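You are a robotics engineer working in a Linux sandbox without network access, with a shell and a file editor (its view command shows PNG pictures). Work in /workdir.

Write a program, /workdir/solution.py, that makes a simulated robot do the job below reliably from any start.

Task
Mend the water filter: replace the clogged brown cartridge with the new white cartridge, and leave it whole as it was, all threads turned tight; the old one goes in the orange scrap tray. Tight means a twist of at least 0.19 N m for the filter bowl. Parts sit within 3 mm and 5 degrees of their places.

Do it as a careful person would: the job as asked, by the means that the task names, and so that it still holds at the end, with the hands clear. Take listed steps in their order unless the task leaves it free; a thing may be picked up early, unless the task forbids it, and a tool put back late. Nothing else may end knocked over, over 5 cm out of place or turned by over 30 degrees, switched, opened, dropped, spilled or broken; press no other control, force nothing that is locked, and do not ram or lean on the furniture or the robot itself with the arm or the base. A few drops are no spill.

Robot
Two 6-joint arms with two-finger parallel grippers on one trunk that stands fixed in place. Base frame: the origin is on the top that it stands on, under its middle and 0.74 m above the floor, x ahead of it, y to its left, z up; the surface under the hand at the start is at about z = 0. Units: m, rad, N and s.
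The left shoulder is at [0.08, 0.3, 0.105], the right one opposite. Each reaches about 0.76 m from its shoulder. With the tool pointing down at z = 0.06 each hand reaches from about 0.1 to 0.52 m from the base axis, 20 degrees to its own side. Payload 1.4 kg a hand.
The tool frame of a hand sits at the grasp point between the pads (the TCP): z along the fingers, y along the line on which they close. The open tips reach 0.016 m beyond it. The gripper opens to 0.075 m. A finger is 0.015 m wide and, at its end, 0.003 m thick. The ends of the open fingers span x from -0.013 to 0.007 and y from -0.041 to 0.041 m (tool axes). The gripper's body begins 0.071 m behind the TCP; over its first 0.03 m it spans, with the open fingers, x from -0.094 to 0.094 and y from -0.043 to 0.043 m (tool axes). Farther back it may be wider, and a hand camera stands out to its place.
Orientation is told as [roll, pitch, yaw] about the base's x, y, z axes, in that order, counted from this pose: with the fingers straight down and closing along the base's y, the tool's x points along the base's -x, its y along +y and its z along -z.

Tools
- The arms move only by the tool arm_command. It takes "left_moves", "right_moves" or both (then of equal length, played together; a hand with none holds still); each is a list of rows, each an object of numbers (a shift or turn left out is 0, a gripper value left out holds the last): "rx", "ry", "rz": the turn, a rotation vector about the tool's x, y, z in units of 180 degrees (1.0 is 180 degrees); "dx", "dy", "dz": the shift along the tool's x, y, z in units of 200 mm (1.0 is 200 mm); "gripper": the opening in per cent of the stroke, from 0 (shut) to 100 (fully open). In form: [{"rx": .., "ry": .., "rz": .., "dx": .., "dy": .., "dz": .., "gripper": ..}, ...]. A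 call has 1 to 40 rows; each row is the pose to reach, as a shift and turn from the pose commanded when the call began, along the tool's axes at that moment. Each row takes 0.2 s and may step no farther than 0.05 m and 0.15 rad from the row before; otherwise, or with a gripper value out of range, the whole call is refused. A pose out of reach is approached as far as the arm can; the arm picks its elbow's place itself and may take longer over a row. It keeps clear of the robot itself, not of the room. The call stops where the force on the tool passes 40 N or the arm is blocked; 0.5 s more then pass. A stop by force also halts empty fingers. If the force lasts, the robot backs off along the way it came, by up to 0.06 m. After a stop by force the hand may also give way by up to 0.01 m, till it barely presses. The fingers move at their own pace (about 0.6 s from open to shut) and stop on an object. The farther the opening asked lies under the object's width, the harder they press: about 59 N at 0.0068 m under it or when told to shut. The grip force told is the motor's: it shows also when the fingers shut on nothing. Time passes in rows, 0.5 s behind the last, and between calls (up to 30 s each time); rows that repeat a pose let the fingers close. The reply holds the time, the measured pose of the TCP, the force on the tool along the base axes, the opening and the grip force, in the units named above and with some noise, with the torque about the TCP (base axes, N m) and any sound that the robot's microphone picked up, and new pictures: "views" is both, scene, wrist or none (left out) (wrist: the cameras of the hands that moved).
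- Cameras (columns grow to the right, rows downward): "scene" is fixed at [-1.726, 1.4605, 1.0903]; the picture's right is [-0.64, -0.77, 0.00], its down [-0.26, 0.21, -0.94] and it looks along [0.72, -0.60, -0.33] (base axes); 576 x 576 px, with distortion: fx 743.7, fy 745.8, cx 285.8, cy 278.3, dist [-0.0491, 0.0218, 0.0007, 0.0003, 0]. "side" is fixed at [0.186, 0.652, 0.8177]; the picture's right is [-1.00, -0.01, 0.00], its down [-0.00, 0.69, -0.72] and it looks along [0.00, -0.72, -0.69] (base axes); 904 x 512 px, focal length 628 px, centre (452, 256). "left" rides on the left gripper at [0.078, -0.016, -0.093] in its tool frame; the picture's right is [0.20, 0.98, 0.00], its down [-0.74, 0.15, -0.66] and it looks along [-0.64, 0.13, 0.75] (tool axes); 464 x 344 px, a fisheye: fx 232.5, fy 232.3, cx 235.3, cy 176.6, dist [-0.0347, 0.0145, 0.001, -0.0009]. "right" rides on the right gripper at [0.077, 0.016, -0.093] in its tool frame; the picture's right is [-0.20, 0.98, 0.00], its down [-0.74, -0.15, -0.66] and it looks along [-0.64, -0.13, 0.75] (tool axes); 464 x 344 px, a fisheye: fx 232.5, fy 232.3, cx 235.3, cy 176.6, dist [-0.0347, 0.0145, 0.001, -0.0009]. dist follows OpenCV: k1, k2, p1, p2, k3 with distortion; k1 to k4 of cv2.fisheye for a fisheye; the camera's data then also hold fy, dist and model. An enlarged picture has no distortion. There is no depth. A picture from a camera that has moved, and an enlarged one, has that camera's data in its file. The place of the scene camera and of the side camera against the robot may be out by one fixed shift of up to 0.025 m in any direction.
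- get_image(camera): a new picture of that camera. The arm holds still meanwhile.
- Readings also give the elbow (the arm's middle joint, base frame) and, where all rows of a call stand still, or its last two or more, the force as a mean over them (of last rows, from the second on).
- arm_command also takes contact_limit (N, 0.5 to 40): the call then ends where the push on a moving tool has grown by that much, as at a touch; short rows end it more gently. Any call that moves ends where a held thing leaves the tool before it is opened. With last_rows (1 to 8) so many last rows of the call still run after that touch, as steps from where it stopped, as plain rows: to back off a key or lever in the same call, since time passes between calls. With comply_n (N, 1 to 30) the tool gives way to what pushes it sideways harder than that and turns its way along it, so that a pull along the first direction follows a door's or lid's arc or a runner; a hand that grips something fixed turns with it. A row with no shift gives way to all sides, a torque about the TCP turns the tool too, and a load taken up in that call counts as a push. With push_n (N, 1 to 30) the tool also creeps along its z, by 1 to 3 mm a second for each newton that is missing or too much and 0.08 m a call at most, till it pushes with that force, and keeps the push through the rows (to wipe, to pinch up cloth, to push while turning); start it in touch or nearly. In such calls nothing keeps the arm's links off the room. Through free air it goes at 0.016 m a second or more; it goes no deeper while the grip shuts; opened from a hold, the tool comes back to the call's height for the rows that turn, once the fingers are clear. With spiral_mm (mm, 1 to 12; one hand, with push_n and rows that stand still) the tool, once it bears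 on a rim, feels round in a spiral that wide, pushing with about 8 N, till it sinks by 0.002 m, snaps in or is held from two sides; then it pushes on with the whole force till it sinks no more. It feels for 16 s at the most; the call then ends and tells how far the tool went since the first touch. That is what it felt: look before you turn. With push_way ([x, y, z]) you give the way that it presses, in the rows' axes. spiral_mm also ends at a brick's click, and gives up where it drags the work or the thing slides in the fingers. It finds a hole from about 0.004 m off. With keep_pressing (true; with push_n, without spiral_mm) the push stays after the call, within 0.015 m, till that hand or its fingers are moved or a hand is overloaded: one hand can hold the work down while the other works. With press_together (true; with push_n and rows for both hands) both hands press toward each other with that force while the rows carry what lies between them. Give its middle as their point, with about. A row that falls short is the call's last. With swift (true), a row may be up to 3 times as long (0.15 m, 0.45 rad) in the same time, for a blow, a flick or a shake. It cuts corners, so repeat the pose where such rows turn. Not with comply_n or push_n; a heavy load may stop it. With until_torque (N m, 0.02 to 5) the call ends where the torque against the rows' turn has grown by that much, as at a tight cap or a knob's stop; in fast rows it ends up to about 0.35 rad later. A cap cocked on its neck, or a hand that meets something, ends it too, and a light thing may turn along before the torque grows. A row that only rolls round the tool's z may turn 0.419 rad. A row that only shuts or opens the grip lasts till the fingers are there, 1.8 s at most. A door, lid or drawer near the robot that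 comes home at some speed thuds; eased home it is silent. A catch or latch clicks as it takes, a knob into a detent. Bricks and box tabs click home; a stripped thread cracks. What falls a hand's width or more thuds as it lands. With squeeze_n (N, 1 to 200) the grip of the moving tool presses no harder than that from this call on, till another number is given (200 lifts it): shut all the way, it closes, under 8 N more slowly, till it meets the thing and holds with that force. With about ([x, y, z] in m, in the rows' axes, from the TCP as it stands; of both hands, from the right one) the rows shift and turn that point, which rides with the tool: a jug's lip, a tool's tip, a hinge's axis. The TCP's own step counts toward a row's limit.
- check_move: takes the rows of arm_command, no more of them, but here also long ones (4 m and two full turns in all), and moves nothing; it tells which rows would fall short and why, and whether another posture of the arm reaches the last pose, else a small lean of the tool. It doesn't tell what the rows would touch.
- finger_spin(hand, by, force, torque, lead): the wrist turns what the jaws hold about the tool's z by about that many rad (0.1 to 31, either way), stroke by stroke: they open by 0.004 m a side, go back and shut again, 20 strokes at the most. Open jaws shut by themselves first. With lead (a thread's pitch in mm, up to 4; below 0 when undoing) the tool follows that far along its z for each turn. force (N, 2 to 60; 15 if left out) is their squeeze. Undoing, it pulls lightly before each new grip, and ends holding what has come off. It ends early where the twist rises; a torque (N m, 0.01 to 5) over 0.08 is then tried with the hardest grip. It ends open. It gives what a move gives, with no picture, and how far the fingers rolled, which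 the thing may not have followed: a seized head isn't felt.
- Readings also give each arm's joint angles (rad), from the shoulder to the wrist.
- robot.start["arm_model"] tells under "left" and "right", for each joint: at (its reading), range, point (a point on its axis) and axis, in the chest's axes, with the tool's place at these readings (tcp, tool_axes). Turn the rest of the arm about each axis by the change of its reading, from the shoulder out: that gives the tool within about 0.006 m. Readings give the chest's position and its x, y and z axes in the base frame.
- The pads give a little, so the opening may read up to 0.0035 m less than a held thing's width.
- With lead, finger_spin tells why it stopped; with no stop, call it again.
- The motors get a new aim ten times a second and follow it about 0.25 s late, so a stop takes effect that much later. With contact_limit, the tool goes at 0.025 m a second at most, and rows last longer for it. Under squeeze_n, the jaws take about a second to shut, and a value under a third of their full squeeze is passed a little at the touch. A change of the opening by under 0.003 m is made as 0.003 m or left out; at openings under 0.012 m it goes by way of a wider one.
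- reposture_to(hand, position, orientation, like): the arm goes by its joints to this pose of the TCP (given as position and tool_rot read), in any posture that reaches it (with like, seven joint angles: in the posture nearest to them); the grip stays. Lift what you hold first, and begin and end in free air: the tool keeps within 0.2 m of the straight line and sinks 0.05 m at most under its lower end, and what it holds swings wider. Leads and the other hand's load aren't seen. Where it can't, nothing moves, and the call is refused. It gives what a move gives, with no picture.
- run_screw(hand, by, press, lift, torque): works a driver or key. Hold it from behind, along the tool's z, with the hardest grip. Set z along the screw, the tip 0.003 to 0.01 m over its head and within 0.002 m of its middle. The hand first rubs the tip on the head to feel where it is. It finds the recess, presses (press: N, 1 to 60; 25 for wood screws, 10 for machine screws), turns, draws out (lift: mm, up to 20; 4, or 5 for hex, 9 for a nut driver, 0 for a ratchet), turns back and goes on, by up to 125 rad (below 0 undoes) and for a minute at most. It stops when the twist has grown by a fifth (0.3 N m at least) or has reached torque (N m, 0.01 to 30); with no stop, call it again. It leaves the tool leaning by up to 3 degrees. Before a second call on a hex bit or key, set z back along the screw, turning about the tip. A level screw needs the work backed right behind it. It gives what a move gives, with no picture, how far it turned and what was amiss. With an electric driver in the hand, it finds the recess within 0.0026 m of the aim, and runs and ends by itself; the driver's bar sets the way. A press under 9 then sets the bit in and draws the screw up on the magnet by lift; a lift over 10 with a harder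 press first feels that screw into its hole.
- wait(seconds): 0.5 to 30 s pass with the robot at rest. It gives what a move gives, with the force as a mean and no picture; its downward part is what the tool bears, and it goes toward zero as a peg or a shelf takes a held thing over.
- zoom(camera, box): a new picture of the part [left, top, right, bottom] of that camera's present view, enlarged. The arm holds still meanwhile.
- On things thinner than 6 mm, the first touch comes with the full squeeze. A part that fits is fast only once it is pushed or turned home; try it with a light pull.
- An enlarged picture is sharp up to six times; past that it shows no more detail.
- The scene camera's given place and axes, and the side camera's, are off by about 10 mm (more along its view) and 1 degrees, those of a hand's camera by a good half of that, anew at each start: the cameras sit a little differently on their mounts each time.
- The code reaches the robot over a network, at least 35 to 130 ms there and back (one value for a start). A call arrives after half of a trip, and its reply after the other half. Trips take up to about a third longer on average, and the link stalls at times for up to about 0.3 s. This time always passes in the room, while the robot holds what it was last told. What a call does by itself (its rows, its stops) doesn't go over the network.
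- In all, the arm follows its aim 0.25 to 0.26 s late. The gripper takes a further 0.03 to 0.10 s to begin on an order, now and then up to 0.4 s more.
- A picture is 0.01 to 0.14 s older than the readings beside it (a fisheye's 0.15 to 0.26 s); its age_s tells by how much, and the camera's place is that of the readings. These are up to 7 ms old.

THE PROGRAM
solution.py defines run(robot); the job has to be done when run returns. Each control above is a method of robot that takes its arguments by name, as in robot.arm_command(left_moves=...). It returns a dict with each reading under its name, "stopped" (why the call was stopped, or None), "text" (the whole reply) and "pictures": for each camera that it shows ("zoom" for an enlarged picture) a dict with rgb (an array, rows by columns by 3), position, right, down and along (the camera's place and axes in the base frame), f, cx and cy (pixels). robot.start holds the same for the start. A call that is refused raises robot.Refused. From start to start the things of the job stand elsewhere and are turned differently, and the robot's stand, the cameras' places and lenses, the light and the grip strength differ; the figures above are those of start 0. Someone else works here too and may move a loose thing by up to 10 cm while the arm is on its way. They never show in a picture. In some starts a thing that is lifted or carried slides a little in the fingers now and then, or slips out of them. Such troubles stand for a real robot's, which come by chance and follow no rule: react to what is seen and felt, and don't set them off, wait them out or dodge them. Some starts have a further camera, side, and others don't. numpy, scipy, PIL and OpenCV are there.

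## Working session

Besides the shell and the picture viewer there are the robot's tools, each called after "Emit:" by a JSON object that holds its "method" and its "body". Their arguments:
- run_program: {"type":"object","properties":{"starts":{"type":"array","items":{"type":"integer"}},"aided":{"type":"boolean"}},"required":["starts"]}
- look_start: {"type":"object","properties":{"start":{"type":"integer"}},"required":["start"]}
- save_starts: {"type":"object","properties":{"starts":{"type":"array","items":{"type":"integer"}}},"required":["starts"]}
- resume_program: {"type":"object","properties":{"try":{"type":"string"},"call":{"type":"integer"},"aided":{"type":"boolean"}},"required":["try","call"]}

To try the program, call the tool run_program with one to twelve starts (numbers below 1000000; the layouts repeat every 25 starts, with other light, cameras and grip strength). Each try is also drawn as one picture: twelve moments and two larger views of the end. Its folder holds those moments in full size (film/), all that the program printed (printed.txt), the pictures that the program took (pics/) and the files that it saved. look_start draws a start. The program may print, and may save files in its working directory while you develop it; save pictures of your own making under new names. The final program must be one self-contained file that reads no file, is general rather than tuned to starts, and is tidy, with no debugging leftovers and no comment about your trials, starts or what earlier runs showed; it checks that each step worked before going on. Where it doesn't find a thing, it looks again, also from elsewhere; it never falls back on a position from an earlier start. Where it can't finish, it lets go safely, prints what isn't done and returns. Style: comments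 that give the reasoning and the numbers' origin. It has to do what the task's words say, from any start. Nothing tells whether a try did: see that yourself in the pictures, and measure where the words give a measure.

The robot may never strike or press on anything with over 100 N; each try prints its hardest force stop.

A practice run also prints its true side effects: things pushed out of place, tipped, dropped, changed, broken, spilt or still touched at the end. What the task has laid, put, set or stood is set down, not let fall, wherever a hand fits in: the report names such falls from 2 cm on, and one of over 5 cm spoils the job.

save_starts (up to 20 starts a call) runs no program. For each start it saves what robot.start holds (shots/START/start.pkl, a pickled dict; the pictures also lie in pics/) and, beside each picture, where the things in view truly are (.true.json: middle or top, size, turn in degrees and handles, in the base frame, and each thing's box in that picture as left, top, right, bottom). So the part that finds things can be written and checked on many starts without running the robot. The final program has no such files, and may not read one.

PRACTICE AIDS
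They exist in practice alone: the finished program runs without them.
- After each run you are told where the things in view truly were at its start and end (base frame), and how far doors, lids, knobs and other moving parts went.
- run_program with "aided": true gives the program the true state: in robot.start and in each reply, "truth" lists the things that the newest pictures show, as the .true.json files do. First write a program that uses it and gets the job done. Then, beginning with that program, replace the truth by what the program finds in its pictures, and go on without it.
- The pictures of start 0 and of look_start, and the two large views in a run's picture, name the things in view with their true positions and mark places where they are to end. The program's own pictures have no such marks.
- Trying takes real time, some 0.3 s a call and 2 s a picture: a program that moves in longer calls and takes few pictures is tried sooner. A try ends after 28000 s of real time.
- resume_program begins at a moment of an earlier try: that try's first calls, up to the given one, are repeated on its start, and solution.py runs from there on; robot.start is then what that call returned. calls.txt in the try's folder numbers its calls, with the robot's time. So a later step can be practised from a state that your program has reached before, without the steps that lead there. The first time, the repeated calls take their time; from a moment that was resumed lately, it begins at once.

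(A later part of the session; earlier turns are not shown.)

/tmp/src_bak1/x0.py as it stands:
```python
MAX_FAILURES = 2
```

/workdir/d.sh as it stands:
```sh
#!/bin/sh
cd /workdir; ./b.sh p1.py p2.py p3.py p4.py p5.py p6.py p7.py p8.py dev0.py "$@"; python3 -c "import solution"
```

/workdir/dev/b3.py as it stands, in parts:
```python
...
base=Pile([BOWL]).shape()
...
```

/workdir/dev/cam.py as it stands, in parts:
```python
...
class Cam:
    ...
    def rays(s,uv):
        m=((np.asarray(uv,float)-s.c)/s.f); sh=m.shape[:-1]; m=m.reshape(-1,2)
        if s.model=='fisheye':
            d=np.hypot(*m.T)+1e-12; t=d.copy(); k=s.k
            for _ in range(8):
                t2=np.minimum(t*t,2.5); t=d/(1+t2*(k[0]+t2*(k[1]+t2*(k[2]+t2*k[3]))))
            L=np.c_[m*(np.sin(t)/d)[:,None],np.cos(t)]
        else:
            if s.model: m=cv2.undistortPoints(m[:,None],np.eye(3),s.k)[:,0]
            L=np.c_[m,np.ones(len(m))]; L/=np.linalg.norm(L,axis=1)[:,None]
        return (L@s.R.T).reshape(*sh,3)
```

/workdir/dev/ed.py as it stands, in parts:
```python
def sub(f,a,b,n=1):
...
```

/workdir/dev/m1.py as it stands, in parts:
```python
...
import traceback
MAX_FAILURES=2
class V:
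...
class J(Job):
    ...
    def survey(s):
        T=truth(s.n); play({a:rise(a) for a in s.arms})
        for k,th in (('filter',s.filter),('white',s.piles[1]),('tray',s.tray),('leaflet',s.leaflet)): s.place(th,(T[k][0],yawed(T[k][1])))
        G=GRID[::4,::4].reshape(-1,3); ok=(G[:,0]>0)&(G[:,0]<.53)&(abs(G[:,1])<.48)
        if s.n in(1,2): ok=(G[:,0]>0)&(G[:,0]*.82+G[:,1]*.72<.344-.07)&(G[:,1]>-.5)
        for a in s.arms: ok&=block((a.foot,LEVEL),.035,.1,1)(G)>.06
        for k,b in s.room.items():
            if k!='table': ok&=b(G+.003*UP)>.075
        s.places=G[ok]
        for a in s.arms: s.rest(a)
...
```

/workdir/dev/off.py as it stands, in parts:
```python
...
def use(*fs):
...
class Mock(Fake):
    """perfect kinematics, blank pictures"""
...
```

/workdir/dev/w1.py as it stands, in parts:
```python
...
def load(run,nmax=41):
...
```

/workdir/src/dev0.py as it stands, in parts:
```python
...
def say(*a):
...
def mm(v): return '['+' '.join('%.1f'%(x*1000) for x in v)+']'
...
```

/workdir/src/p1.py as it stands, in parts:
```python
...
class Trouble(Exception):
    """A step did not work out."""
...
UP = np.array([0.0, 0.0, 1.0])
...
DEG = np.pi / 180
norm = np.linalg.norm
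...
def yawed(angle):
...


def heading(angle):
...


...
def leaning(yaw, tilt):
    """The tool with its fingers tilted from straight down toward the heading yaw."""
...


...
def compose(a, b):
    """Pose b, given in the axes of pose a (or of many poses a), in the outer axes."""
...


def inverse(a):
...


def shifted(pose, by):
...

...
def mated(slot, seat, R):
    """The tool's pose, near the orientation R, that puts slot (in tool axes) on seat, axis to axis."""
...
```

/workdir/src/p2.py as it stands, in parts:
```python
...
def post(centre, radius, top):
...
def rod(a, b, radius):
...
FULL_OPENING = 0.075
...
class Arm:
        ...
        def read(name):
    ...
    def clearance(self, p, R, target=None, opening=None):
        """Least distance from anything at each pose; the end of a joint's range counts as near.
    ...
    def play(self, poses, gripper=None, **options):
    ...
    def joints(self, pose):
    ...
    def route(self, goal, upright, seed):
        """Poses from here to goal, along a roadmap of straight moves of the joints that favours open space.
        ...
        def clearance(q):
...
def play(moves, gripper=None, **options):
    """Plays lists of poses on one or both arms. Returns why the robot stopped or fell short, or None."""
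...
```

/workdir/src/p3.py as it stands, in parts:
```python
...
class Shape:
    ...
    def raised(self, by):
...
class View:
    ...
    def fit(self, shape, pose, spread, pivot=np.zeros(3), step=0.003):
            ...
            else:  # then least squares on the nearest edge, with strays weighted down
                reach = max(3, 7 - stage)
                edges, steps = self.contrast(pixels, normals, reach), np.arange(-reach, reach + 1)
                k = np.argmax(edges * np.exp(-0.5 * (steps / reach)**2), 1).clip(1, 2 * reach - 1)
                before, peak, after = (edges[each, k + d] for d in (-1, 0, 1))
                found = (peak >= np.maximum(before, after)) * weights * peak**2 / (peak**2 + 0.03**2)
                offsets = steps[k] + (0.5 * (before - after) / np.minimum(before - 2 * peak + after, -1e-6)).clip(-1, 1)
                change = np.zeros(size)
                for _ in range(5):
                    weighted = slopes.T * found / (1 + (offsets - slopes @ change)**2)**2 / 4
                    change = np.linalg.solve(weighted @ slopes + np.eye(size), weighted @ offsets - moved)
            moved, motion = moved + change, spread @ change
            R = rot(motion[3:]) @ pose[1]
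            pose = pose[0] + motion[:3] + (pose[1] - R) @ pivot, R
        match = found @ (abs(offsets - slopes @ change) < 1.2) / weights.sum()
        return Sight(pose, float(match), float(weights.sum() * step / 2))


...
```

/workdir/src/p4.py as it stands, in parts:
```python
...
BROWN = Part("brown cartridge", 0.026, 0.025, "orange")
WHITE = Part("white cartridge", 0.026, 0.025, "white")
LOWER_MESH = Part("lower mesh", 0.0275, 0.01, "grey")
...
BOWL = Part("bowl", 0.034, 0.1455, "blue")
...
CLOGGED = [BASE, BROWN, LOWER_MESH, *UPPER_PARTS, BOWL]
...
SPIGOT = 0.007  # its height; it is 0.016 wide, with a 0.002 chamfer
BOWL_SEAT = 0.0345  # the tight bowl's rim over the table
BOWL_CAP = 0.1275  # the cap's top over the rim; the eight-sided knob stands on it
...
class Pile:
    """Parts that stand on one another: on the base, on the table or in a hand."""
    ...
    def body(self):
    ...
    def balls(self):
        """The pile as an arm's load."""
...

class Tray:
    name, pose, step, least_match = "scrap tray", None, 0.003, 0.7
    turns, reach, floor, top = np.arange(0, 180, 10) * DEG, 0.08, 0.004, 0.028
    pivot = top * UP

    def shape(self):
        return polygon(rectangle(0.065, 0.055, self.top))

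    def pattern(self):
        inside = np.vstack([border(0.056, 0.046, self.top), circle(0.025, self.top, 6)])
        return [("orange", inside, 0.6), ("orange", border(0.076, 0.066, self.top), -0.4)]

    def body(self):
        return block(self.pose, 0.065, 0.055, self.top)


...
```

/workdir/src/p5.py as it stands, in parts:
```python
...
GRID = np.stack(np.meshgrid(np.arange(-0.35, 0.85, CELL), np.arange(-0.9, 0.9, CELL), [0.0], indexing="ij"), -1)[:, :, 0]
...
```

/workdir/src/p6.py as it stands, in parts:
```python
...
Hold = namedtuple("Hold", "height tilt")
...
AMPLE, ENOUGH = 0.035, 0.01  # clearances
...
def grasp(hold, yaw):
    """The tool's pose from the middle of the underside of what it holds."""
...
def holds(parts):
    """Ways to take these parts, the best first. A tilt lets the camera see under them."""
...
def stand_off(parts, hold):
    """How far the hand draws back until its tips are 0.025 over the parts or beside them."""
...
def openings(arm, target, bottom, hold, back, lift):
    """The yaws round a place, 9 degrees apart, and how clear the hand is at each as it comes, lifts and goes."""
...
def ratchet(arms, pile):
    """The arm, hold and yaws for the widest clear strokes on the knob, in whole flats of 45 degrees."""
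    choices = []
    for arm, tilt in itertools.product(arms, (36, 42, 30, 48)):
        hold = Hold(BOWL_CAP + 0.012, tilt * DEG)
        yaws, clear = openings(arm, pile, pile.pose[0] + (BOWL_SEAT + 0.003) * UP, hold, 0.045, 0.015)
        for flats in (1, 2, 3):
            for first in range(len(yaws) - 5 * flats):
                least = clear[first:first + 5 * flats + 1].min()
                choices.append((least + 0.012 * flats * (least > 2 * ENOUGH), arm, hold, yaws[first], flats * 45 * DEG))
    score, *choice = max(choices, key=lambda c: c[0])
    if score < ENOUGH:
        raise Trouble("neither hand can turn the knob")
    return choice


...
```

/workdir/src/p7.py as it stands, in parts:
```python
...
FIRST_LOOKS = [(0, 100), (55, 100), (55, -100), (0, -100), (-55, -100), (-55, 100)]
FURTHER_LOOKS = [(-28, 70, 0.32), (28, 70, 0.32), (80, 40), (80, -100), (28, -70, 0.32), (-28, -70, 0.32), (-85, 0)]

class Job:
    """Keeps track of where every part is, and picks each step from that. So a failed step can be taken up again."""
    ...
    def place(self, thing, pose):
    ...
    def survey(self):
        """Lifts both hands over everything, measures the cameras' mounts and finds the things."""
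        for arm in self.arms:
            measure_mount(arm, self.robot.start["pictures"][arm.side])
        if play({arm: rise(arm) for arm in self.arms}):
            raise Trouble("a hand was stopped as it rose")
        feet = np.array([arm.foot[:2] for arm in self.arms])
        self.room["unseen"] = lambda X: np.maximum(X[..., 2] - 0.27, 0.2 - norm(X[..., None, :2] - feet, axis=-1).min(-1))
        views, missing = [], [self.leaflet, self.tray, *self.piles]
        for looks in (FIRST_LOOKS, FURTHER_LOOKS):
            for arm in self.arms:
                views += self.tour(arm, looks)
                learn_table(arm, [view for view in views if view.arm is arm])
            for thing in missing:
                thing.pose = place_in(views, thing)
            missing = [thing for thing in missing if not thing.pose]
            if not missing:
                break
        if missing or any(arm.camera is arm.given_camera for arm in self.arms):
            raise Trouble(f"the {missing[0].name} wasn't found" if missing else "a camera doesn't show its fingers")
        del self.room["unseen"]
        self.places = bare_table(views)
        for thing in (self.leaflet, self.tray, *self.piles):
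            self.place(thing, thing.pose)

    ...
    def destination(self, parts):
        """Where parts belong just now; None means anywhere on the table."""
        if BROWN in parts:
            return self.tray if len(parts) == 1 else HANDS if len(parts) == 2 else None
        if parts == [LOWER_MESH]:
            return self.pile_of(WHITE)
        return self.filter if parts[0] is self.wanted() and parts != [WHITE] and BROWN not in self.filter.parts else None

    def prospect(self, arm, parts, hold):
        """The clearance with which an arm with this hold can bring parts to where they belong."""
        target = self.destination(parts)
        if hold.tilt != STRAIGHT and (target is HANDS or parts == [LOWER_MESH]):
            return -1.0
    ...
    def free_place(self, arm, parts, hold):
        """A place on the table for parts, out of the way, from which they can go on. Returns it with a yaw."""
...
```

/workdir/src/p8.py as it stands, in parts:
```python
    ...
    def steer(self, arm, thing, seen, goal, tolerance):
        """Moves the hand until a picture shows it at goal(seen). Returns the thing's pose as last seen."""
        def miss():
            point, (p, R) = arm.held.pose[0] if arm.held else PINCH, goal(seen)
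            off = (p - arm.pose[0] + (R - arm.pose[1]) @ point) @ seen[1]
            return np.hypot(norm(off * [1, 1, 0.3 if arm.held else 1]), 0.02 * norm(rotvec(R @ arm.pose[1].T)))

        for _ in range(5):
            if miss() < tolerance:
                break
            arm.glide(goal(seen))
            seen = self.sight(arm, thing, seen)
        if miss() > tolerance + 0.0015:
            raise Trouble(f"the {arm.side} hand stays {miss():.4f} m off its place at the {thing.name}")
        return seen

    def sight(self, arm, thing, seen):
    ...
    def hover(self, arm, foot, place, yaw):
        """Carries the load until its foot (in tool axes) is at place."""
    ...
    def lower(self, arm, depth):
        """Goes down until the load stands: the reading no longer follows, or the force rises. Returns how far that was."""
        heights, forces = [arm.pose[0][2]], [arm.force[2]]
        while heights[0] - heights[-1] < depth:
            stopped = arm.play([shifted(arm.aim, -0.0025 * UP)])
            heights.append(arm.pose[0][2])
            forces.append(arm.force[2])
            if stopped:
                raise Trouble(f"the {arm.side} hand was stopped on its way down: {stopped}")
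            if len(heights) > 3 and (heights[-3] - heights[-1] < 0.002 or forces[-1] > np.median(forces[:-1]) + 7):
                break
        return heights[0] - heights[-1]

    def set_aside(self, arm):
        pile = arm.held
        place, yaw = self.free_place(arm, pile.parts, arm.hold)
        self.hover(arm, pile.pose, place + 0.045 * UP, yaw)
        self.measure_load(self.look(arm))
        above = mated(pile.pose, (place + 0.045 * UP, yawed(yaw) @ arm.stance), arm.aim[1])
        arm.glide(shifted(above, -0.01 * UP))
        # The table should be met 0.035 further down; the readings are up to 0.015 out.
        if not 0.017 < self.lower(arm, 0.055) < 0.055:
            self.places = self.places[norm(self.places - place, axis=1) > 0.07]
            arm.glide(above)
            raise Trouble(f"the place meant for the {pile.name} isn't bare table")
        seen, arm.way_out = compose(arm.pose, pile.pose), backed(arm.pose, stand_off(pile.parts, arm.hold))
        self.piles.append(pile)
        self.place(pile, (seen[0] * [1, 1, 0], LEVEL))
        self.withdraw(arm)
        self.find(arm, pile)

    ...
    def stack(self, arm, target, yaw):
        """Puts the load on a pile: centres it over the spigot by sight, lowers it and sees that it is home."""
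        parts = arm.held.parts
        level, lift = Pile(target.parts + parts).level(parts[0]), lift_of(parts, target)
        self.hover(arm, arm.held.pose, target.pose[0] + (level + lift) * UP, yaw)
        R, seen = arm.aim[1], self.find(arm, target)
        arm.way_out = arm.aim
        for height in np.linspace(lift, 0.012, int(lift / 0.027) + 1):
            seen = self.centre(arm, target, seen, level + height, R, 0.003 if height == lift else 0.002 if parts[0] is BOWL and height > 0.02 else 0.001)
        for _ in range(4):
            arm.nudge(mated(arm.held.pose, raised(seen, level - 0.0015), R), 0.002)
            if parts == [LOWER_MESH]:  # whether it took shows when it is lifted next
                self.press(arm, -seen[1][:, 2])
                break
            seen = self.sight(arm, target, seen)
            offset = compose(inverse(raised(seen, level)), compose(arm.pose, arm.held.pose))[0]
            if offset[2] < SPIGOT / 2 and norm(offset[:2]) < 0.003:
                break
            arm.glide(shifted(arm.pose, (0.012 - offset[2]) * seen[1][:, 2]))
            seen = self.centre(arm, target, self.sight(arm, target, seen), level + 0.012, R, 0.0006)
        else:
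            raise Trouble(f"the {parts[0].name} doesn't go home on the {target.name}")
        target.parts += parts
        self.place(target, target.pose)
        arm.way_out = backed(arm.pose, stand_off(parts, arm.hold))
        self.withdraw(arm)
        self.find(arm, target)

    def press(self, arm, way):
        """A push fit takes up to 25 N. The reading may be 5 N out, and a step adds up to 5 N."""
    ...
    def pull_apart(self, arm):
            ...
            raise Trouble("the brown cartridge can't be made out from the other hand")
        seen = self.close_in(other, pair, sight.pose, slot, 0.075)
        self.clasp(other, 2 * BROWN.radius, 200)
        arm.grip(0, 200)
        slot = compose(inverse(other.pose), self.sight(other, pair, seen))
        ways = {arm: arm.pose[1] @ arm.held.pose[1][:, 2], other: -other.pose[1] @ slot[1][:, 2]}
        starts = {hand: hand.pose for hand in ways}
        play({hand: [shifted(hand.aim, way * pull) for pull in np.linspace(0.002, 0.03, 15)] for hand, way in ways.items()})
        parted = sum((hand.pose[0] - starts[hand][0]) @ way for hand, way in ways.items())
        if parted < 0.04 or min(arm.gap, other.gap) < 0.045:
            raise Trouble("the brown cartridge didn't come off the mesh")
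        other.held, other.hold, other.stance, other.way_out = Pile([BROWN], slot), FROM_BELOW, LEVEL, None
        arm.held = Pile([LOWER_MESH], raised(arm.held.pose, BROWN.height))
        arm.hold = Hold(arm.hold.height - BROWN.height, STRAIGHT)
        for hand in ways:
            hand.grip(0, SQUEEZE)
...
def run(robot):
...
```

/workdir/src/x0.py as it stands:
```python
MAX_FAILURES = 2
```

```bash
cd /workdir && cat > dev/s1.py <<'E'
# load a state into a mock job
exec(open('/workdir/dev/off.py').read()); use('p1','p2','p3','p4','p5','p6'); exec(compile(open('/workdir/src/p7.py').read()+open('/workdir/src/p8.py').read(),'p78','exec'))
PARTS={p.name:p for p in CLOGGED+[WHITE]}
def pload(d):
    if not d: return None
    p=Pile([]); vars(p).update(d); p.parts=[PARTS[n] for n in d['parts']]; return p
def state(run,n):
    st=pickle.load(open(f'/workdir/runs/{run}/state_{n}.pkl','rb')); m=Mock(int(run.split('start')[1])%25); s=Job(m)
    s.piles=[pload(p) for p in st['piles']]; s.filter=s.piles[0]; s.tray.pose=st['tray']; s.leaflet.pose=st['leaflet']; vars(s).update(st['job'])
    for a,(h,hold,v) in zip(s.arms,st['arms']): vars(a).update(v); a.held=pload(h); a.hold=hold and Hold(*hold); m.P[a.side]=a.aim; m.G[a.side]=a.gap
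    for th in (s.tray,s.leaflet,*s.piles): s.place(th,th.pose)
    return s
def why(a,p,R,target):
    c,r,room=a.body(p,R,FULL_OPENING); o=a.other.body(*a.other.rest,FULL_OPENING); o[1][5]=.09
    ob={**a.room,'arm':balls(*o[:2]),'ofoot':post(a.other.foot,.05,.1)}; d={'room':.3*(room-.03)}
    for k,f in ob.items():
        part=slice(1,13 if k is target else 26 if k=='table' else None); v=f(c[part])-r[part]; d[getattr(k,'name',k)+'#%d'%(v.argmin()+1)]=v.min()
    d['ownfoot']=(post(a.foot,.05,.14)(c[13:])-r[13:]).min(); d['ownupper']=(rod(c[:1],c[5:6],.036)(c[13:])-r[13:]).min()
    k=min(d,key=d.get); return '%s:%d'%(k,d[k]*1000)
E
cat > /tmp/t.py <<'E'
exec(open('/workdir/dev/s1.py').read())
for n in (41,645):
  s=state('029_start34',n); print(s.filter.pose[0],s.leaflet.pose[0])
  for a in s.arms:
    for tilt in (30,36,42,48):
        h=Hold(BOWL_CAP+.012,tilt*DEG); b=s.filter.pose[0]+(BOWL_SEAT+.003)*UP; y,c=openings(a,s.filter,b,h,.045,.015); print(a.side,tilt,(c*1000).round().astype(int)[6:-6])
        if a.side=='right' and n==645: print([why(a,*shifted(grasp(h,v),b),s.filter) for v in y[8:-8]])
s=state('029_start33',427); br=s.piles[-1]; print(br.pose[0])
for a in s.arms:
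    for h in holds([BROWN]):
        y,c=openings(a,br,br.pose[0],h,stand_off([BROWN],h),.045); print(a.side,h,(c*1000).round().astype(int)); k=c.argmax(); print(why(a,*shifted(grasp(h,y[k]),br.pose[0]),br))
E
python3 /tmp/t.py
```

```text
[0.1551 0.2263 0.    ] [0.4499 0.3585 0.    ]
left 30 [-150 -137 -121 -104  -84  -62  -41  -23  -16  -23  -41  -62  -84 -104 -121 -137 -150]
left 36 [-173 -163 -151 -137 -119  -96  -64  -65  -79  -65  -64  -96 -119 -137 -151 -163 -173]
left 42 [-194 -188 -181 -175 -168 -159 -146 -114 -142 -114 -146 -159 -168 -175 -181 -188 -194]
left 48 [-211 -208 -207 -207 -211 -219 -239 -281 -336 -281 -239 -219 -211 -207 -207 -208 -211]
right 30 [-151 -129 -108  -89  -73  -60  -52  -47  -45  -47  -52  -60  -73  -89 -108 -129 -151]
right 36 [-139 -111  -83  -59  -39  -25  -15   -9   -7   -9  -15  -25  -39  -59  -83 -111 -139]
right 42 [-128  -92  -60  -41  -22   -6    4    9   15   16   19   10   -7  -28  -58  -92 -128]
right 48 [-117  -95  -70  -47  -25   -6    6   13   17   20   25   30   27    1  -32  -74 -117]
[0.1559 0.2373 0.    ] [0.4499 0.3585 0.    ]
left 30 [-156 -144 -130 -113  -94  -72  -49  -29  -30  -29  -49  -72  -94 -113 -130 -144 -156]
left 36 [-179 -170 -160 -149 -134 -113  -83  -80  -96  -80  -83 -113 -134 -149 -160 -170 -179]
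left 42 [-200 -195 -190 -187 -183 -181 -179 -178 -336 -178 -179 -181 -183 -187 -190 -195 -200]
left 48 [-216 -214 -214 -217 -223 -235 -257 -296 -336 -296 -257 -235 -223 -217 -214 -214 -216]
right 30 [-164 -142 -121 -102  -86  -73  -65  -60  -59  -60  -65  -73  -86 -102 -121 -142 -164]
['room:-97', 'room:-82', 'room:-69', 'room:-58', 'room:-51', 'room:-46', 'room:-45', 'room:-46', 'room:-51', 'room:-58', 'room:-69', 'room:-82', 'room:-97']
right 36 [-152 -123  -96  -71  -52  -38  -28  -22  -20  -22  -28  -38  -52  -71  -96 -123 -152]
['room:-74', 'room:-54', 'room:-37', 'room:-24', 'room:-14', 'room:-8', 'room:-6', 'room:-8', 'room:-14', 'room:-24', 'room:-37', 'room:-54', 'room:-74']
right 42 [-141 -105  -70  -45  -28  -11    0    5   10   14   10   -3  -20  -41  -70 -105 -141]
['room:-51', 'arm#12:-38', 'arm#12:-24', 'arm#12:-9', 'arm#12:5', 'arm#12:19', 'arm#32:21', 'arm#32:22', 'room:23', 'room:11', 'room:-5', 'room:-26', 'room:-51']
right 48 [-130 -101  -77  -54  -31  -12    1    8   15   17   21   26   14  -12  -44  -86 -130]
['arm#12:-63', 'arm#12:-47', 'arm#12:-29', 'arm#12:-11', 'arm#12:7', 'arm#32:21', 'arm#32:22', 'arm#32:25', 'arm#32:29', 'arm#32:34', 'room:27', 'room:2', 'room:-27']
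[ 0.2569 -0.1507  0.    ]
left Hold(height=0.012, tilt=0.4363323129985824) [-156 -143 -128 -112  -94  -32  -25  -25  -25  -24  -24  -24  -23  -23  -17  -12   -8   -3   -3   -8  -12  -18  -24  -32  -94 -112 -128 -143 -156]
scrap tray#27:-2
left Hold(height=0.012, tilt=0.17453292519943295) [-111 -104  -97  -88  -80  -72  -64  -42  -37  -35  -31  -27  -24  -23  -21  -22  -24  -27  -31  -35  -37  -42  -64  -72  -80  -88  -97 -104 -111]
scrap tray#26:-17
left Hold(height=0.012, tilt=0.0) [-34 -19 -24 -40 -77 -75 -74 -72 -70 -69 -68 -69 -72 -74 -74 -74 -72 -69 -68 -69 -70 -72 -74 -75 -77 -40 -27 -27 -34]
scrap tray#26:-14
left Hold(height=0.012, tilt=0.6283185307179586) [-194 -178 -160 -139 -114  -46  -25  -25  -25  -24  -24  -24  -23  -23  -17  -12   -6   -2   -3   -6  -12  -18  -24  -46 -114 -139 -160 -178 -194]
white cartridge#25:0
right Hold(height=0.012, tilt=0.4363323129985824) [-122  -81  -38  -18  -12   -8   -3   -7  -10  -14  -20  -24  -23  -23  -23  -23  -23  -24  -24  -24  -25  -25  -22  -16  -12   -9  -38  -81 -122]
scrap tray#34:0
right Hold(height=0.012, tilt=0.17453292519943295) [-55 -27 -24 -18 -12 -11  -6 -10 -11 -14 -20 -24 -24 -23 -23 -23 -24 -24 -24 -24 -25 -25 -22 -16 -11  -6  -2  -7 -55]
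scrap tray#27:1
right Hold(height=0.012, tilt=0.0) [-27 -27 -24 -18 -13 -13  -9 -12 -12 -14 -20 -24 -24 -23 -23 -23 -24 -24 -24 -25 -25 -25 -22 -16 -11  -5  -1  -6 -11]
scrap tray#26:2
right Hold(height=0.012, tilt=0.6283185307179586) [-169 -134  -98  -57  -13   -6   -1   -5   -9  -14  -20  -24  -23  -23  -23  -23  -23  -24  -24  -24  -25  -25  -22  -16  -13  -57  -98 -134 -169]
scrap tray#34:1
```

```bash
cd /workdir && cat > /tmp/e.py <<'E'
exec(open('/workdir/dev/ed.py').read())
sub('p4.py','''class Tray:''','''def wall_behind(base, leaflet):
    """The base is bolted square to the table, 0.45 from its edge on the leaflet's side; there the wall rises."""
    back = base[1][:, 1] * np.sign((leaflet[0] - base[0]) @ base[1][:, 1])
    return lambda X: 0.45 - (X - base[0]) @ back


class Tray:''')
sub('p7.py','''        del self.room["unseen"]
''','''        del self.room["unseen"]
        self.room["wall"] = wall_behind(self.filter.pose, self.leaflet.pose)
''')
sub('p7.py','(-85, 0)]','(-70, 0)]')
sub('p6.py','(36, 42, 30, 48)','(36, 42, 30, 48, 55)')
sub('p6.py','''    if score < ENOUGH:
        raise Trouble("neither hand can turn''','''    if score < 0:
        raise Trouble("neither hand can turn''')
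sub('p8.py','len(heights) > 3 and (heights[-3] - heights[-1] < 0.002 or','len(heights) > 3 and (heights[-4] - heights[-1] < 0.0025 or')
sub('p8.py','''        # The table should be met 0.035 further down; the readings are up to 0.015 out.
        if not 0.017 < self.lower(arm, 0.055) < 0.055:''','''        # The table should be met 0.035 further down; the readings are up to 0.02 out.
        if not 0.01 < self.lower(arm, 0.06) < 0.06:''')
sub('p8.py','''        for _ in range(5):
            if miss() < tolerance:''','''        for _ in range(8):
            if miss() < tolerance:''')
sub('p8.py','''        if miss() > tolerance + 0.0015:''','''        if miss() > tolerance + (0.0015 if arm.held and BOWL not in arm.held.parts else 0.003):''')
sub('p8.py','''        self.hover(arm, arm.held.pose, target.pose[0] + (level + lift) * UP, yaw)
''','''        # A hand that tilts far has its camera near the bowl's rim, and sees the stack only from further back.
        back = np.interp(arm.hold.tilt, [30 * DEG, 45 * DEG], [0, 0.07]) * heading(yaw) * (BOWL in parts)
        self.hover(arm, arm.held.pose, target.pose[0] + (level + lift) * UP - back, yaw)
''')
sub('p8.py','''            if parts == [LOWER_MESH]:  # whether it took shows when it is lifted next
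                self.press(arm, -seen[1][:, 2])
                break
            seen = self.sight(arm, target, seen)
            offset = compose(inverse(raised(seen, level)), compose(arm.pose, arm.held.pose))[0]
''','''            if parts == [LOWER_MESH]:
                self.press(arm, -seen[1][:, 2])
            seen = self.sight(arm, target, seen)
            offset = compose(inverse(raised(seen, level)), compose(arm.pose, arm.held.pose))[0]
            say('OFFSET', mm(offset))
            if parts == [LOWER_MESH]:
                break
''')
sub('p8.py','''        parted = sum((hand.pose[0] - starts[hand][0]) @ way for hand, way in ways.items())
        if parted < 0.04 or min(arm.gap, other.gap) < 0.045:
''','''        play({hand: [hand.pose] for hand in ways})  # with the strain off, the readings tell how far the parts are apart
        parted = sum((hand.pose[0] - starts[hand][0]) @ way for hand, way in ways.items())
        if parted < 2 * SPIGOT or min(arm.gap, other.gap) < 0.045:
''')
sub('../dev/m1.py',"        G=GRID[::4,::4]","        s.room['wall']=wall_behind(s.filter.pose,s.leaflet.pose)\n        G=GRID[::4,::4]")
sub('../dev/m1.py',"MAX_FAILURES=2","say=mm=lambda *a:0")
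sub('dev0.py',"            for th in (s.tray,s.leaflet,*s.piles): s.place(th,th.pose)","            for th in (s.tray,s.leaflet,*s.piles): s.place(th,th.pose)\n            s.room['wall']=wall_behind(s.filter.pose,s.leaflet.pose)")
sub('../dev/s1.py',"    return s\n","    s.room['wall']=wall_behind(s.filter.pose,s.leaflet.pose)\n    return s\n")
E
python3 /tmp/e.py; cat > /tmp/t.py <<'E'
exec(open('/workdir/dev/s1.py').read())
s=state('029_start27',202); a=s.arms[1]
for k in range(3):
    place,yaw=s.free_place(a,a.held.parts,a.hold); g=mated(a.held.pose,(place+.045*UP,yawed(yaw)@a.stance),leaning(yaw,a.hold.tilt))
    print(place,yaw/DEG,a.clearance(*g),a.joints(a.aim),a.joints(g))
    for seed in range(2):
        t=time.time(); r=a.route(g,False,seed); print(seed,r and len(r),time.time()-t, r and np.array([p[0] for p in r[::5]]).round(2).tolist())
    s.places=s.places[norm(s.places-place,axis=1)>.07]
E
python3 /tmp/t.py;  ./b.sh p1.py p2.py p3.py p4.py p5.py p6.py p7.py p8.py; python3 dev/m1.py 1 2 9
```

```text
[0.35  0.052 0.   ] 50.51613119531292 0.0398779670005119 [ 0.3663  0.5202  1.1849  0.904   0.0327 -0.0032] [ 0.8641  0.3621  1.4224  0.8224  0.0346 -0.0008]
0 11 0.12883281707763672 [[0.5, -0.1, 0.14], [0.43, -0.01, 0.16], [0.35, 0.05, 0.13]]
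1 12 0.20401930809020996 [[0.5, -0.1, 0.14], [0.42, -0.01, 0.16], [0.35, 0.05, 0.13]]
[ 0.546 -0.424  0.   ] -14.313300203604742 0.0398779670005119 [ 0.3663  0.5202  1.1849  0.904   0.0327 -0.0032] [-0.2656  0.5623  1.1287  0.9159  0.0337  0.0008]
0 18 0.1642463207244873 [[0.53, -0.13, 0.14], [0.6, -0.22, 0.18], [0.63, -0.32, 0.2], [0.57, -0.4, 0.14]]
1 16 0.28299593925476074 [[0.53, -0.14, 0.14], [0.59, -0.24, 0.17], [0.61, -0.36, 0.19], [0.54, -0.42, 0.13]]
[ 0.462 -0.06   0.   ] -14.162168055312728 0.0398779670005119 [ 0.3663  0.5202  1.1849  0.904   0.0327 -0.0032] [ 0.614   0.508   1.1929  1.0525 -0.379   0.7931]
0 7 0.09127926826477051 [[0.5, -0.1, 0.15], [0.46, -0.06, 0.14]]
1 7 0.1608741283416748 [[0.5, -0.12, 0.15], [0.46, -0.07, 0.13]]
1 OK 422 213 6 r take bowl t30; aside(0.57,-0.40); r take resin t30; aside(0.10,-0.09); r take brown t10; r take white t10; r take resin t30; r take bowl t30; r tight -90
2 OK 427 212 13 r take bowl t30; aside(0.07,0.14); r take resin t30; aside(0.57,-0.28); r take brown t10; r take white t25; r take resin t30; r take bowl t37; r tight -90
9 OK 495 277 9 r take bowl t60; aside(0.41,-0.03); r take resin t42; aside(0.43,-0.20); l take brown t10; r take white t36; r take resin t42; r take bowl t52; r tight -45
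```

```bash
cd /workdir && ./d.sh x0.py && cat > dev/o.sh <<'E'
#!/bin/sh
# overview of troubles
for d in /workdir/runs/$1*; do echo "== $(basename $d) $(tail -1 $d/dev.txt | sed 's/  */ /g')"; grep -E "TROUBLE|CHECK|NOTE|< twist|Traceback" $d/dev.txt | grep -v "torque grew\|hardest press of base, trunk or arm so far: [0-9]* N'\]$" | sed 's/  */ /g' | uniq | cut -c1-${2:-190} | head -${3:-14}; done
E
```

```text
(no output)
```

Emit:
{"method": "run_program", "body": {"starts": [51,52,28,35,36,37,38,39,41,43,44,47], "aided": true}}

```text
start 51: the program ran to its end; ended at 876 s after 773 calls; force stops 0; side effects: none; picture: runs/030_start51/film.png
truly, at the start (base frame, m): white cartridge middle [0.218, -0.14, 0.016], turned -98.0 degrees; mesh screen middle [0.4, -0.279, 0.076], turned 135.0 degrees; resin cartridge middle [0.4, -0.279, 0.093], turned 135.0 degrees; mesh screen middle [0.4, -0.279, 0.111], turned 135.0 degrees; carbon cartridge middle [0.4, -0.279, 0.128], turned 135.0 degrees; top strainer middle [0.4, -0.279, 0.146], turned 135.0 degrees; filter bowl middle [0.4, -0.279, 0.107], turned 135.0 degrees; clogged brown cartridge middle [0.4, -0.279, 0.058], turned 135.0 degrees; orange scrap tray top [0.38, -0.028, 0.004], turned -41.0 degrees; filter leaflet middle [0.243, -0.589, 0.133], turned 131.0 degrees; orange scrap tray middle [0.38, -0.028, 0.014], turned -41.0 degrees
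truly, at the end (base frame, m): white cartridge middle [0.399, -0.28, 0.058], turned -137.0 degrees; mesh screen middle [0.399, -0.28, 0.076], turned 140.0 degrees; resin cartridge middle [0.398, -0.28, 0.093], turned 155.0 degrees; mesh screen middle [0.398, -0.28, 0.111], turned 155.0 degrees; carbon cartridge middle [0.398, -0.28, 0.128], turned 156.0 degrees; top strainer middle [0.398, -0.28, 0.146], turned 156.0 degrees; filter bowl middle [0.4, -0.279, 0.107], turned -99.0 degrees; clogged brown cartridge middle [0.379, -0.03, 0.02], turned -174.0 degrees; orange scrap tray top [0.38, -0.028, 0.004], turned -41.0 degrees; filter leaflet middle [0.243, -0.589, 0.133], turned 131.0 degrees
Planning anew: the white cartridge stands 0.026 m from where it was seen.
Trying again: the right hand stays 0.0062 m off its place at the bowl.
Done: the filter is whole and tight, and the brown cartridge is in the tray.

start 52: the simulator could not run this start; take another

start 28: the program ran to its end; ended at 834 s after 682 calls; force stops 0; side effects: wf screen0 is still touched; picture: runs/030_start28/film.png
truly, at the start (base frame, m): white cartridge middle [0.021, 0.09, 0.016], turned 175.0 degrees; mesh screen middle [0.165, 0.23, 0.076], turned -90.0 degrees; resin cartridge middle [0.165, 0.229, 0.093], turned -91.0 degrees; mesh screen middle [0.166, 0.229, 0.111], turned -91.0 degrees; carbon cartridge middle [0.166, 0.228, 0.128], turned -94.0 degrees; top strainer middle [0.166, 0.229, 0.146], turned -93.0 degrees; filter bowl middle [0.165, 0.23, 0.107], turned -87.0 degrees; clogged brown cartridge middle [0.165, 0.23, 0.058], turned -90.0 degrees; filter leaflet middle [0.417, 0.342, 0.133], turned -70.0 degrees; orange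 scrap tray middle [0.219, -0.097, 0.014], turned -112.0 degrees
truly, at the end (base frame, m): 
Trying again: the left hand was stopped: out of reach.
Planning anew: the white cartridge was lost from sight.
Trying again: the white cartridge is nowhere to be seen.
Trying again: the white cartridge is nowhere to be seen.
Not done, since the white cartridge is nowhere to be seen: the filter lacks the white cartridge, lower mesh, resin cartridge, upper mesh, carbon cartridge, strainer, bowl.
The left hand isn't clear yet: the place meant for the lower mesh isn't bare table.
The left hand isn't clear yet: the place meant for the lower mesh isn't bare table.
The left hand isn't clear yet: the place meant for the lower mesh isn't bare table.

start 35: the program ran to its end; ended at 1515 s after 1062 calls; force stops 0; side effects: none; picture: runs/030_start35/film.png
truly, at the start (base frame, m): white cartridge middle [0.133, -0.06, 0.016], turned 57.0 degrees; mesh screen middle [0.165, 0.13, 0.076], turned -90.0 degrees; resin cartridge middle [0.165, 0.13, 0.093], turned -90.0 degrees; mesh screen middle [0.165, 0.13, 0.111], turned -90.0 degrees; carbon cartridge middle [0.165, 0.13, 0.128], turned -90.0 degrees; top strainer middle [0.165, 0.13, 0.146], turned -90.0 degrees; filter bowl middle [0.165, 0.13, 0.107], turned -90.0 degrees; clogged brown cartridge middle [0.165, 0.13, 0.058], turned -90.0 degrees; orange scrap tray top [0.203, -0.193, 0.004], turned -99.0 degrees; orange scrap tray middle [0.203, -0.193, 0.014], turned -99.0 degrees; filter leaflet middle [0.419, 0.067, 0.133], turned -85.0 degrees
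truly, at the end (base frame, m): white cartridge middle [0.165, 0.129, 0.058], turned 76.0 degrees; mesh screen middle [0.165, 0.13, 0.076], turned -90.0 degrees; resin cartridge middle [0.165, 0.129, 0.093], turned -109.0 degrees; mesh screen middle [0.165, 0.129, 0.111], turned -109.0 degrees; carbon cartridge middle [0.164, 0.13, 0.128], turned -21.0 degrees; top strainer middle [0.164, 0.13, 0.147], turned -21.0 degrees; filter bowl middle [0.165, 0.13, 0.107], turned -125.0 degrees; clogged brown cartridge middle [0.203, -0.192, 0.02], turned 34.0 degrees; orange scrap tray top [0.203, -0.193, 0.004], turned -99.0 degrees; orange scrap tray middle [0.203, -0.193, 0.014], turned -99.0 degrees
Planning anew: the filter stands 0.028 m from where it was seen.
Trying again: the bowl doesn't come off its thread.
Trying again: the bowl doesn't come off its thread.
Trying again: the resin cartridge didn't come up.
Planning anew: the resin cartridge stands 0.025 m from where it was seen.
Done: the filter is whole and tight, and the brown cartridge is in the tray.

start 36: the program ran to its end; ended at 848 s after 612 calls; force stops 0; side effects: none; picture: runs/030_start36/film.png
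truly, at the start (base frame, m): white cartridge middle [0.014, 0.116, 0.016], turned -162.0 degrees; mesh screen middle [0.165, 0.13, 0.076], turned -90.0 degrees; resin cartridge middle [0.165, 0.13, 0.093], turned -90.0 degrees; mesh screen middle [0.165, 0.13, 0.111], turned -90.0 degrees; carbon cartridge middle [0.165, 0.13, 0.128], turned -90.0 degrees; top strainer middle [0.165, 0.13, 0.146], turned -90.0 degrees; filter bowl middle [0.165, 0.13, 0.107], turned -90.0 degrees; clogged brown cartridge middle [0.165, 0.13, 0.058], turned -90.0 degrees; orange scrap tray top [0.191, -0.094, 0.004], turned -58.0 degrees; filter leaflet middle [0.469, 0.071, 0.133], turned -79.0 degrees; orange scrap tray middle [0.191, -0.094, 0.014], turned -58.0 degrees
truly, at the end (base frame, m): white cartridge middle [0.166, 0.13, 0.058], turned -116.0 degrees; mesh screen middle [0.165, 0.129, 0.076], turned -9.0 degrees; resin cartridge middle [0.164, 0.129, 0.093], turned -90.0 degrees; mesh screen middle [0.165, 0.129, 0.111], turned -90.0 degrees; carbon cartridge middle [0.164, 0.128, 0.128], turned -89.0 degrees; top strainer middle [0.164, 0.128, 0.146], turned -89.0 degrees; filter bowl middle [0.165, 0.13, 0.107], turned -74.0 degrees; clogged brown cartridge middle [0.189, -0.097, 0.02], turned 92.0 degrees; orange scrap tray top [0.191, -0.094, 0.004], turned -58.0 degrees
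Done: the filter is whole and tight, and the brown cartridge is in the tray.

start 37: the program ran to its end; ended at 873 s after 659 calls; force stops 0; side effects: none; picture: runs/030_start37/film.png
truly, at the start (base frame, m): white cartridge middle [0.097, -0.019, 0.016], turned 41.0 degrees; mesh screen middle [0.165, 0.13, 0.076], turned -90.0 degrees; resin cartridge middle [0.165, 0.13, 0.093], turned -90.0 degrees; mesh screen middle [0.165, 0.13, 0.111], turned -90.0 degrees; carbon cartridge middle [0.165, 0.13, 0.128], turned -90.0 degrees; top strainer middle [0.165, 0.13, 0.146], turned -90.0 degrees; filter bowl middle [0.165, 0.13, 0.107], turned -90.0 degrees; clogged brown cartridge middle [0.165, 0.13, 0.058], turned -90.0 degrees; orange scrap tray top [0.289, -0.13, 0.004], turned -75.0 degrees; filter leaflet middle [0.511, 0.112, 0.133], turned -90.0 degrees; orange scrap tray middle [0.289, -0.13, 0.014], turned -75.0 degrees
truly, at the end (base frame, m): 
Trying again: the left hand was stopped: stopped in row 3 (left hand): the held thing left the tool; the commanded pose is now the measured one.
Done: the filter is whole and tight, and the brown cartridge is in the tray.

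start 38: the program ran to its end; ended at 917 s after 670 calls; force stops 0; side effects: none; picture: runs/030_start38/film.png
truly, at the start (base frame, m): white cartridge middle [0.016, -0.158, 0.016], turned 136.0 degrees; mesh screen middle [0.165, 0.03, 0.076], turned -90.0 degrees; resin cartridge middle [0.165, 0.03, 0.093], turned -90.0 degrees; mesh screen middle [0.165, 0.03, 0.111], turned -90.0 degrees; carbon cartridge middle [0.165, 0.03, 0.128], turned -90.0 degrees; top strainer middle [0.165, 0.03, 0.146], turned -90.0 degrees; filter bowl middle [0.165, 0.03, 0.107], turned -90.0 degrees; clogged brown cartridge middle [0.165, 0.03, 0.058], turned -90.0 degrees; orange scrap tray middle [0.197, -0.236, 0.014], turned -114.0 degrees; filter leaflet middle [0.449, -0.014, 0.133], turned -96.0 degrees
truly, at the end (base frame, m): 
Done: the filter is whole and tight, and the brown cartridge is in the tray.

start 39: the program ran to its end; ended at 959 s after 733 calls; force stops 0; side effects: none; picture: runs/030_start39/film.png
truly, at the start (base frame, m): white cartridge middle [0.233, -0.359, 0.016], turned 84.0 degrees; mesh screen middle [0.165, -0.17, 0.076], turned -90.0 degrees; resin cartridge middle [0.165, -0.17, 0.093], turned -90.0 degrees; mesh screen middle [0.165, -0.17, 0.111], turned -90.0 degrees; carbon cartridge middle [0.165, -0.17, 0.128], turned -90.0 degrees; top strainer middle [0.165, -0.17, 0.146], turned -90.0 degrees; filter bowl middle [0.165, -0.17, 0.107], turned -90.0 degrees; clogged brown cartridge middle [0.165, -0.17, 0.058], turned -90.0 degrees; orange scrap tray top [0.083, -0.521, 0.004], turned -91.0 degrees; filter leaflet middle [0.42, -0.194, 0.133], turned -78.0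 degrees; orange scrap tray middle [0.083, -0.521, 0.014], turned -91.0 degrees
truly, at the end (base frame, m): white cartridge middle [0.166, -0.17, 0.058], turned 77.0 degrees; mesh screen middle [0.165, -0.169, 0.076], turned -43.0 degrees; resin cartridge middle [0.166, -0.169, 0.093], turned -88.0 degrees; mesh screen middle [0.166, -0.169, 0.111], turned -88.0 degrees; carbon cartridge middle [0.167, -0.169, 0.128], turned -87.0 degrees; top strainer middle [0.167, -0.169, 0.146], turned -87.0 degrees; filter bowl middle [0.165, -0.17, 0.107], turned -2.0 degrees; clogged brown cartridge middle [0.084, -0.525, 0.02], turned -168.0 degrees; orange scrap tray top [0.083, -0.521, 0.004], turned -91.0 degrees; filter leaflet middle [0.42, -0.194, 0.133], turned -78.0 degrees; orange scrap tray middle [0.083, -0.521, 0.014], turned -91.0 degrees
Done: the filter is whole and tight, and the brown cartridge is in the tray.

start 41: the program ran to its end; ended at 1248 s after 587 calls; force stops 0; side effects: none; picture: runs/030_start41/film.png
truly, at the start (base frame, m): white cartridge middle [0.06, -0.147, 0.016], turned -34.0 degrees; mesh screen middle [0.165, -0.07, 0.076], turned -90.0 degrees; resin cartridge middle [0.165, -0.07, 0.093], turned -90.0 degrees; mesh screen middle [0.165, -0.07, 0.111], turned -90.0 degrees; carbon cartridge middle [0.165, -0.07, 0.128], turned -90.0 degrees; top strainer middle [0.165, -0.07, 0.146], turned -90.0 degrees; filter bowl middle [0.165, -0.07, 0.107], turned -90.0 degrees; clogged brown cartridge middle [0.165, -0.07, 0.058], turned -90.0 degrees; orange scrap tray top [0.204, -0.241, 0.004], turned -71.0 degrees; orange scrap tray middle [0.204, -0.241, 0.014], turned -71.0 degrees; filter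 leaflet middle [0.452, -0.164, 0.133], turned -102.0 degrees
truly, at the end (base frame, m): white cartridge middle [0.06, -0.147, 0.016], turned -34.0 degrees; mesh screen middle [0.165, -0.07, 0.076], turned -90.0 degrees; resin cartridge middle [0.165, -0.07, 0.093], turned -90.0 degrees; mesh screen middle [0.165, -0.07, 0.111], turned -90.0 degrees; carbon cartridge middle [0.165, -0.07, 0.128], turned -90.0 degrees; top strainer middle [0.165, -0.07, 0.146], turned -90.0 degrees; filter bowl middle [0.165, -0.07, 0.107], turned -90.0 degrees; clogged brown cartridge middle [0.165, -0.07, 0.058], turned -90.0 degrees; orange scrap tray top [0.204, -0.241, 0.004], turned -71.0 degrees; orange scrap tray middle [0.204, -0.241, 0.014], turned -71.0 degrees; filter leaflet middle [0.452, -0.164, 0.133], turned -102.0 degrees
ands 0.042 m from where it was seen.
Planning anew: the filter stands 0.043 m from where it was seen.
Planning anew: the filter stands 0.043 m from where it was seen.
Planning anew: the filter stands 0.044 m from where it was seen.
Planning anew: the filter stands 0.044 m from where it was seen.
Planning anew: the filter stands 0.044 m from where it was seen.
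Planning anew: the filter stands 0.045 m from where it was seen.
Planning anew: the filter stands 0.045 m from where it was seen.
Planning anew: the filter stands 0.043 m from where it was seen.
Planning anew: the filter stands 0.043 m from where it was seen.
Planning anew: the filter stands 0.045 m from where it was seen.
Planning anew: the filter stands 0.045 m from where it was seen.
Planning anew: the filter stands 0.044 m from where it was seen.
Planning anew: the filter stands 0.043 m from where it was seen.
Planning anew: the filter stands 0.044 m from where it was seen.
Planning anew: the filter stands 0.043 m from where it was seen.
Planning anew: the filter stands 0.045 m from where it was seen.
Planning anew: the filter stands 0.045 m from where it was seen.
Planning anew: the filter stands 0.046 m from where it was seen.
Planning anew: the filter stands 0.046 m from where it was seen.
Planning anew: the filter stands 0.044 m from where it was seen.
Planning anew: the filter stands 0.043 m from where it was seen.
Planning anew: the filter stands 0.042 m from where it was seen.
Planning anew: the filter stands 0.044 m from where it was seen.
Planning anew: the filter stands 0.044 m from where it was seen.
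Planning anew: the filter stands 0.044 m from where it was seen.
Planning anew: the filter stands 0.043 m from where it was seen.
Planning anew: the filter stands 0.044 m from where it was seen.
Planning anew: the filter stands 0.043 m from where it was seen.
Planning anew: the filter stands 0.042 m from where it was seen.
Planning anew: the filter stands 0.043 m from where it was seen.
Planning anew: the filter stands 0.043 m from where it was seen.
Planning anew: the filter stands 0.044 m from where it was seen.
Planning anew: the filter stands 0.044 m from where it was seen.
Planning anew: the filter stands 0.044 m from where it was seen.
Planning anew: the filter stands 0.044 m from where it was seen.
Planning anew: the filter stands 0.043 m from where it was seen.
Not done, since the job takes too many steps: the brown cartridge isn't in the tray; the filter lacks the white cartridge.

start 43: the simulator could not run this start; take another

start 44: the program ran to its end; ended at 1160 s after 1024 calls; force stops 0; side effects: none; picture: runs/030_start44/film.png
truly, at the start (base frame, m): white cartridge middle [0.024, 0.098, 0.016], turned 114.0 degrees; mesh screen middle [0.165, 0.23, 0.076], turned -90.0 degrees; resin cartridge middle [0.165, 0.229, 0.093], turned -91.0 degrees; mesh screen middle [0.166, 0.229, 0.111], turned -91.0 degrees; carbon cartridge middle [0.166, 0.228, 0.128], turned -94.0 degrees; top strainer middle [0.166, 0.229, 0.146], turned -93.0 degrees; filter bowl middle [0.165, 0.23, 0.107], turned -87.0 degrees; clogged brown cartridge middle [0.165, 0.23, 0.058], turned -90.0 degrees; orange scrap tray top [0.159, -0.108, 0.004], turned -93.0 degrees; filter leaflet middle [0.393, 0.096, 0.133], turned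 -103.0 degrees; orange scrap tray middle [0.159, -0.108, 0.014], turned -93.0 degrees
truly, at the end (base frame, m): white cartridge middle [0.165, 0.231, 0.058], turned 154.0 degrees; mesh screen middle [0.164, 0.23, 0.076], turned -99.0 degrees; resin cartridge middle [0.164, 0.229, 0.093], turned -88.0 degrees; mesh screen middle [0.165, 0.229, 0.111], turned -88.0 degrees; carbon cartridge middle [0.165, 0.228, 0.128], turned -89.0 degrees; top strainer middle [0.165, 0.229, 0.146], turned -89.0 degrees; filter bowl middle [0.165, 0.23, 0.107], turned -66.0 degrees; clogged brown cartridge middle [0.159, -0.105, 0.02], turned 156.0 degrees; orange scrap tray top [0.159, -0.108, 0.004], turned -93.0 degrees; filter leaflet middle [0.393, 0.096, 0.133], turned -103.0 degrees
Planning anew: the white cartridge stands 0.032 m from where it was seen.
Planning anew: the white cartridge stands 0.026 m from where it was seen.
Done: the filter is whole and tight, and the brown cartridge is in the tray.

start 47: the program ran to its end; ended at 1017 s after 810 calls; force stops 0; side effects: none; picture: runs/030_start47/film.png
truly, at the start (base frame, m): white cartridge middle [0.135, 0.022, 0.016], turned -40.0 degrees; mesh screen middle [0.165, 0.23, 0.076], turned -90.0 degrees; resin cartridge middle [0.165, 0.229, 0.093], turned -91.0 degrees; mesh screen middle [0.166, 0.229, 0.111], turned -91.0 degrees; carbon cartridge middle [0.166, 0.228, 0.128], turned -94.0 degrees; top strainer middle [0.166, 0.229, 0.146], turned -93.0 degrees; filter bowl middle [0.165, 0.23, 0.107], turned -87.0 degrees; clogged brown cartridge middle [0.165, 0.23, 0.058], turned -90.0 degrees; filter leaflet middle [0.429, 0.198, 0.133], turned -99.0 degrees; orange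 scrap tray middle [0.177, -0.11, 0.014], turned -101.0 degrees
truly, at the end (base frame, m): white cartridge middle [0.165, 0.229, 0.058], turned 1.0 degrees; mesh screen middle [0.165, 0.229, 0.076], turned -93.0 degrees; resin cartridge middle [0.165, 0.23, 0.093], turned -91.0 degrees; mesh screen middle [0.165, 0.229, 0.111], turned -90.0 degrees; carbon cartridge middle [0.165, 0.228, 0.128], turned -91.0 degrees; top strainer middle [0.165, 0.229, 0.146], turned -91.0 degrees; filter bowl middle [0.165, 0.23, 0.107], turned -89.0 degrees; clogged brown cartridge middle [0.179, -0.106, 0.02], turned 152.0 degrees; orange scrap tray top [0.177, -0.11, 0.004], turned -101.0 degrees; filter leaflet middle [0.429, 0.198, 0.133], turned -99.0 degrees
Trying again: the left hand stays 0.0027 m off its place at the filter.
Done: the filter is whole and tight, and the brown cartridge is in the tray.
```

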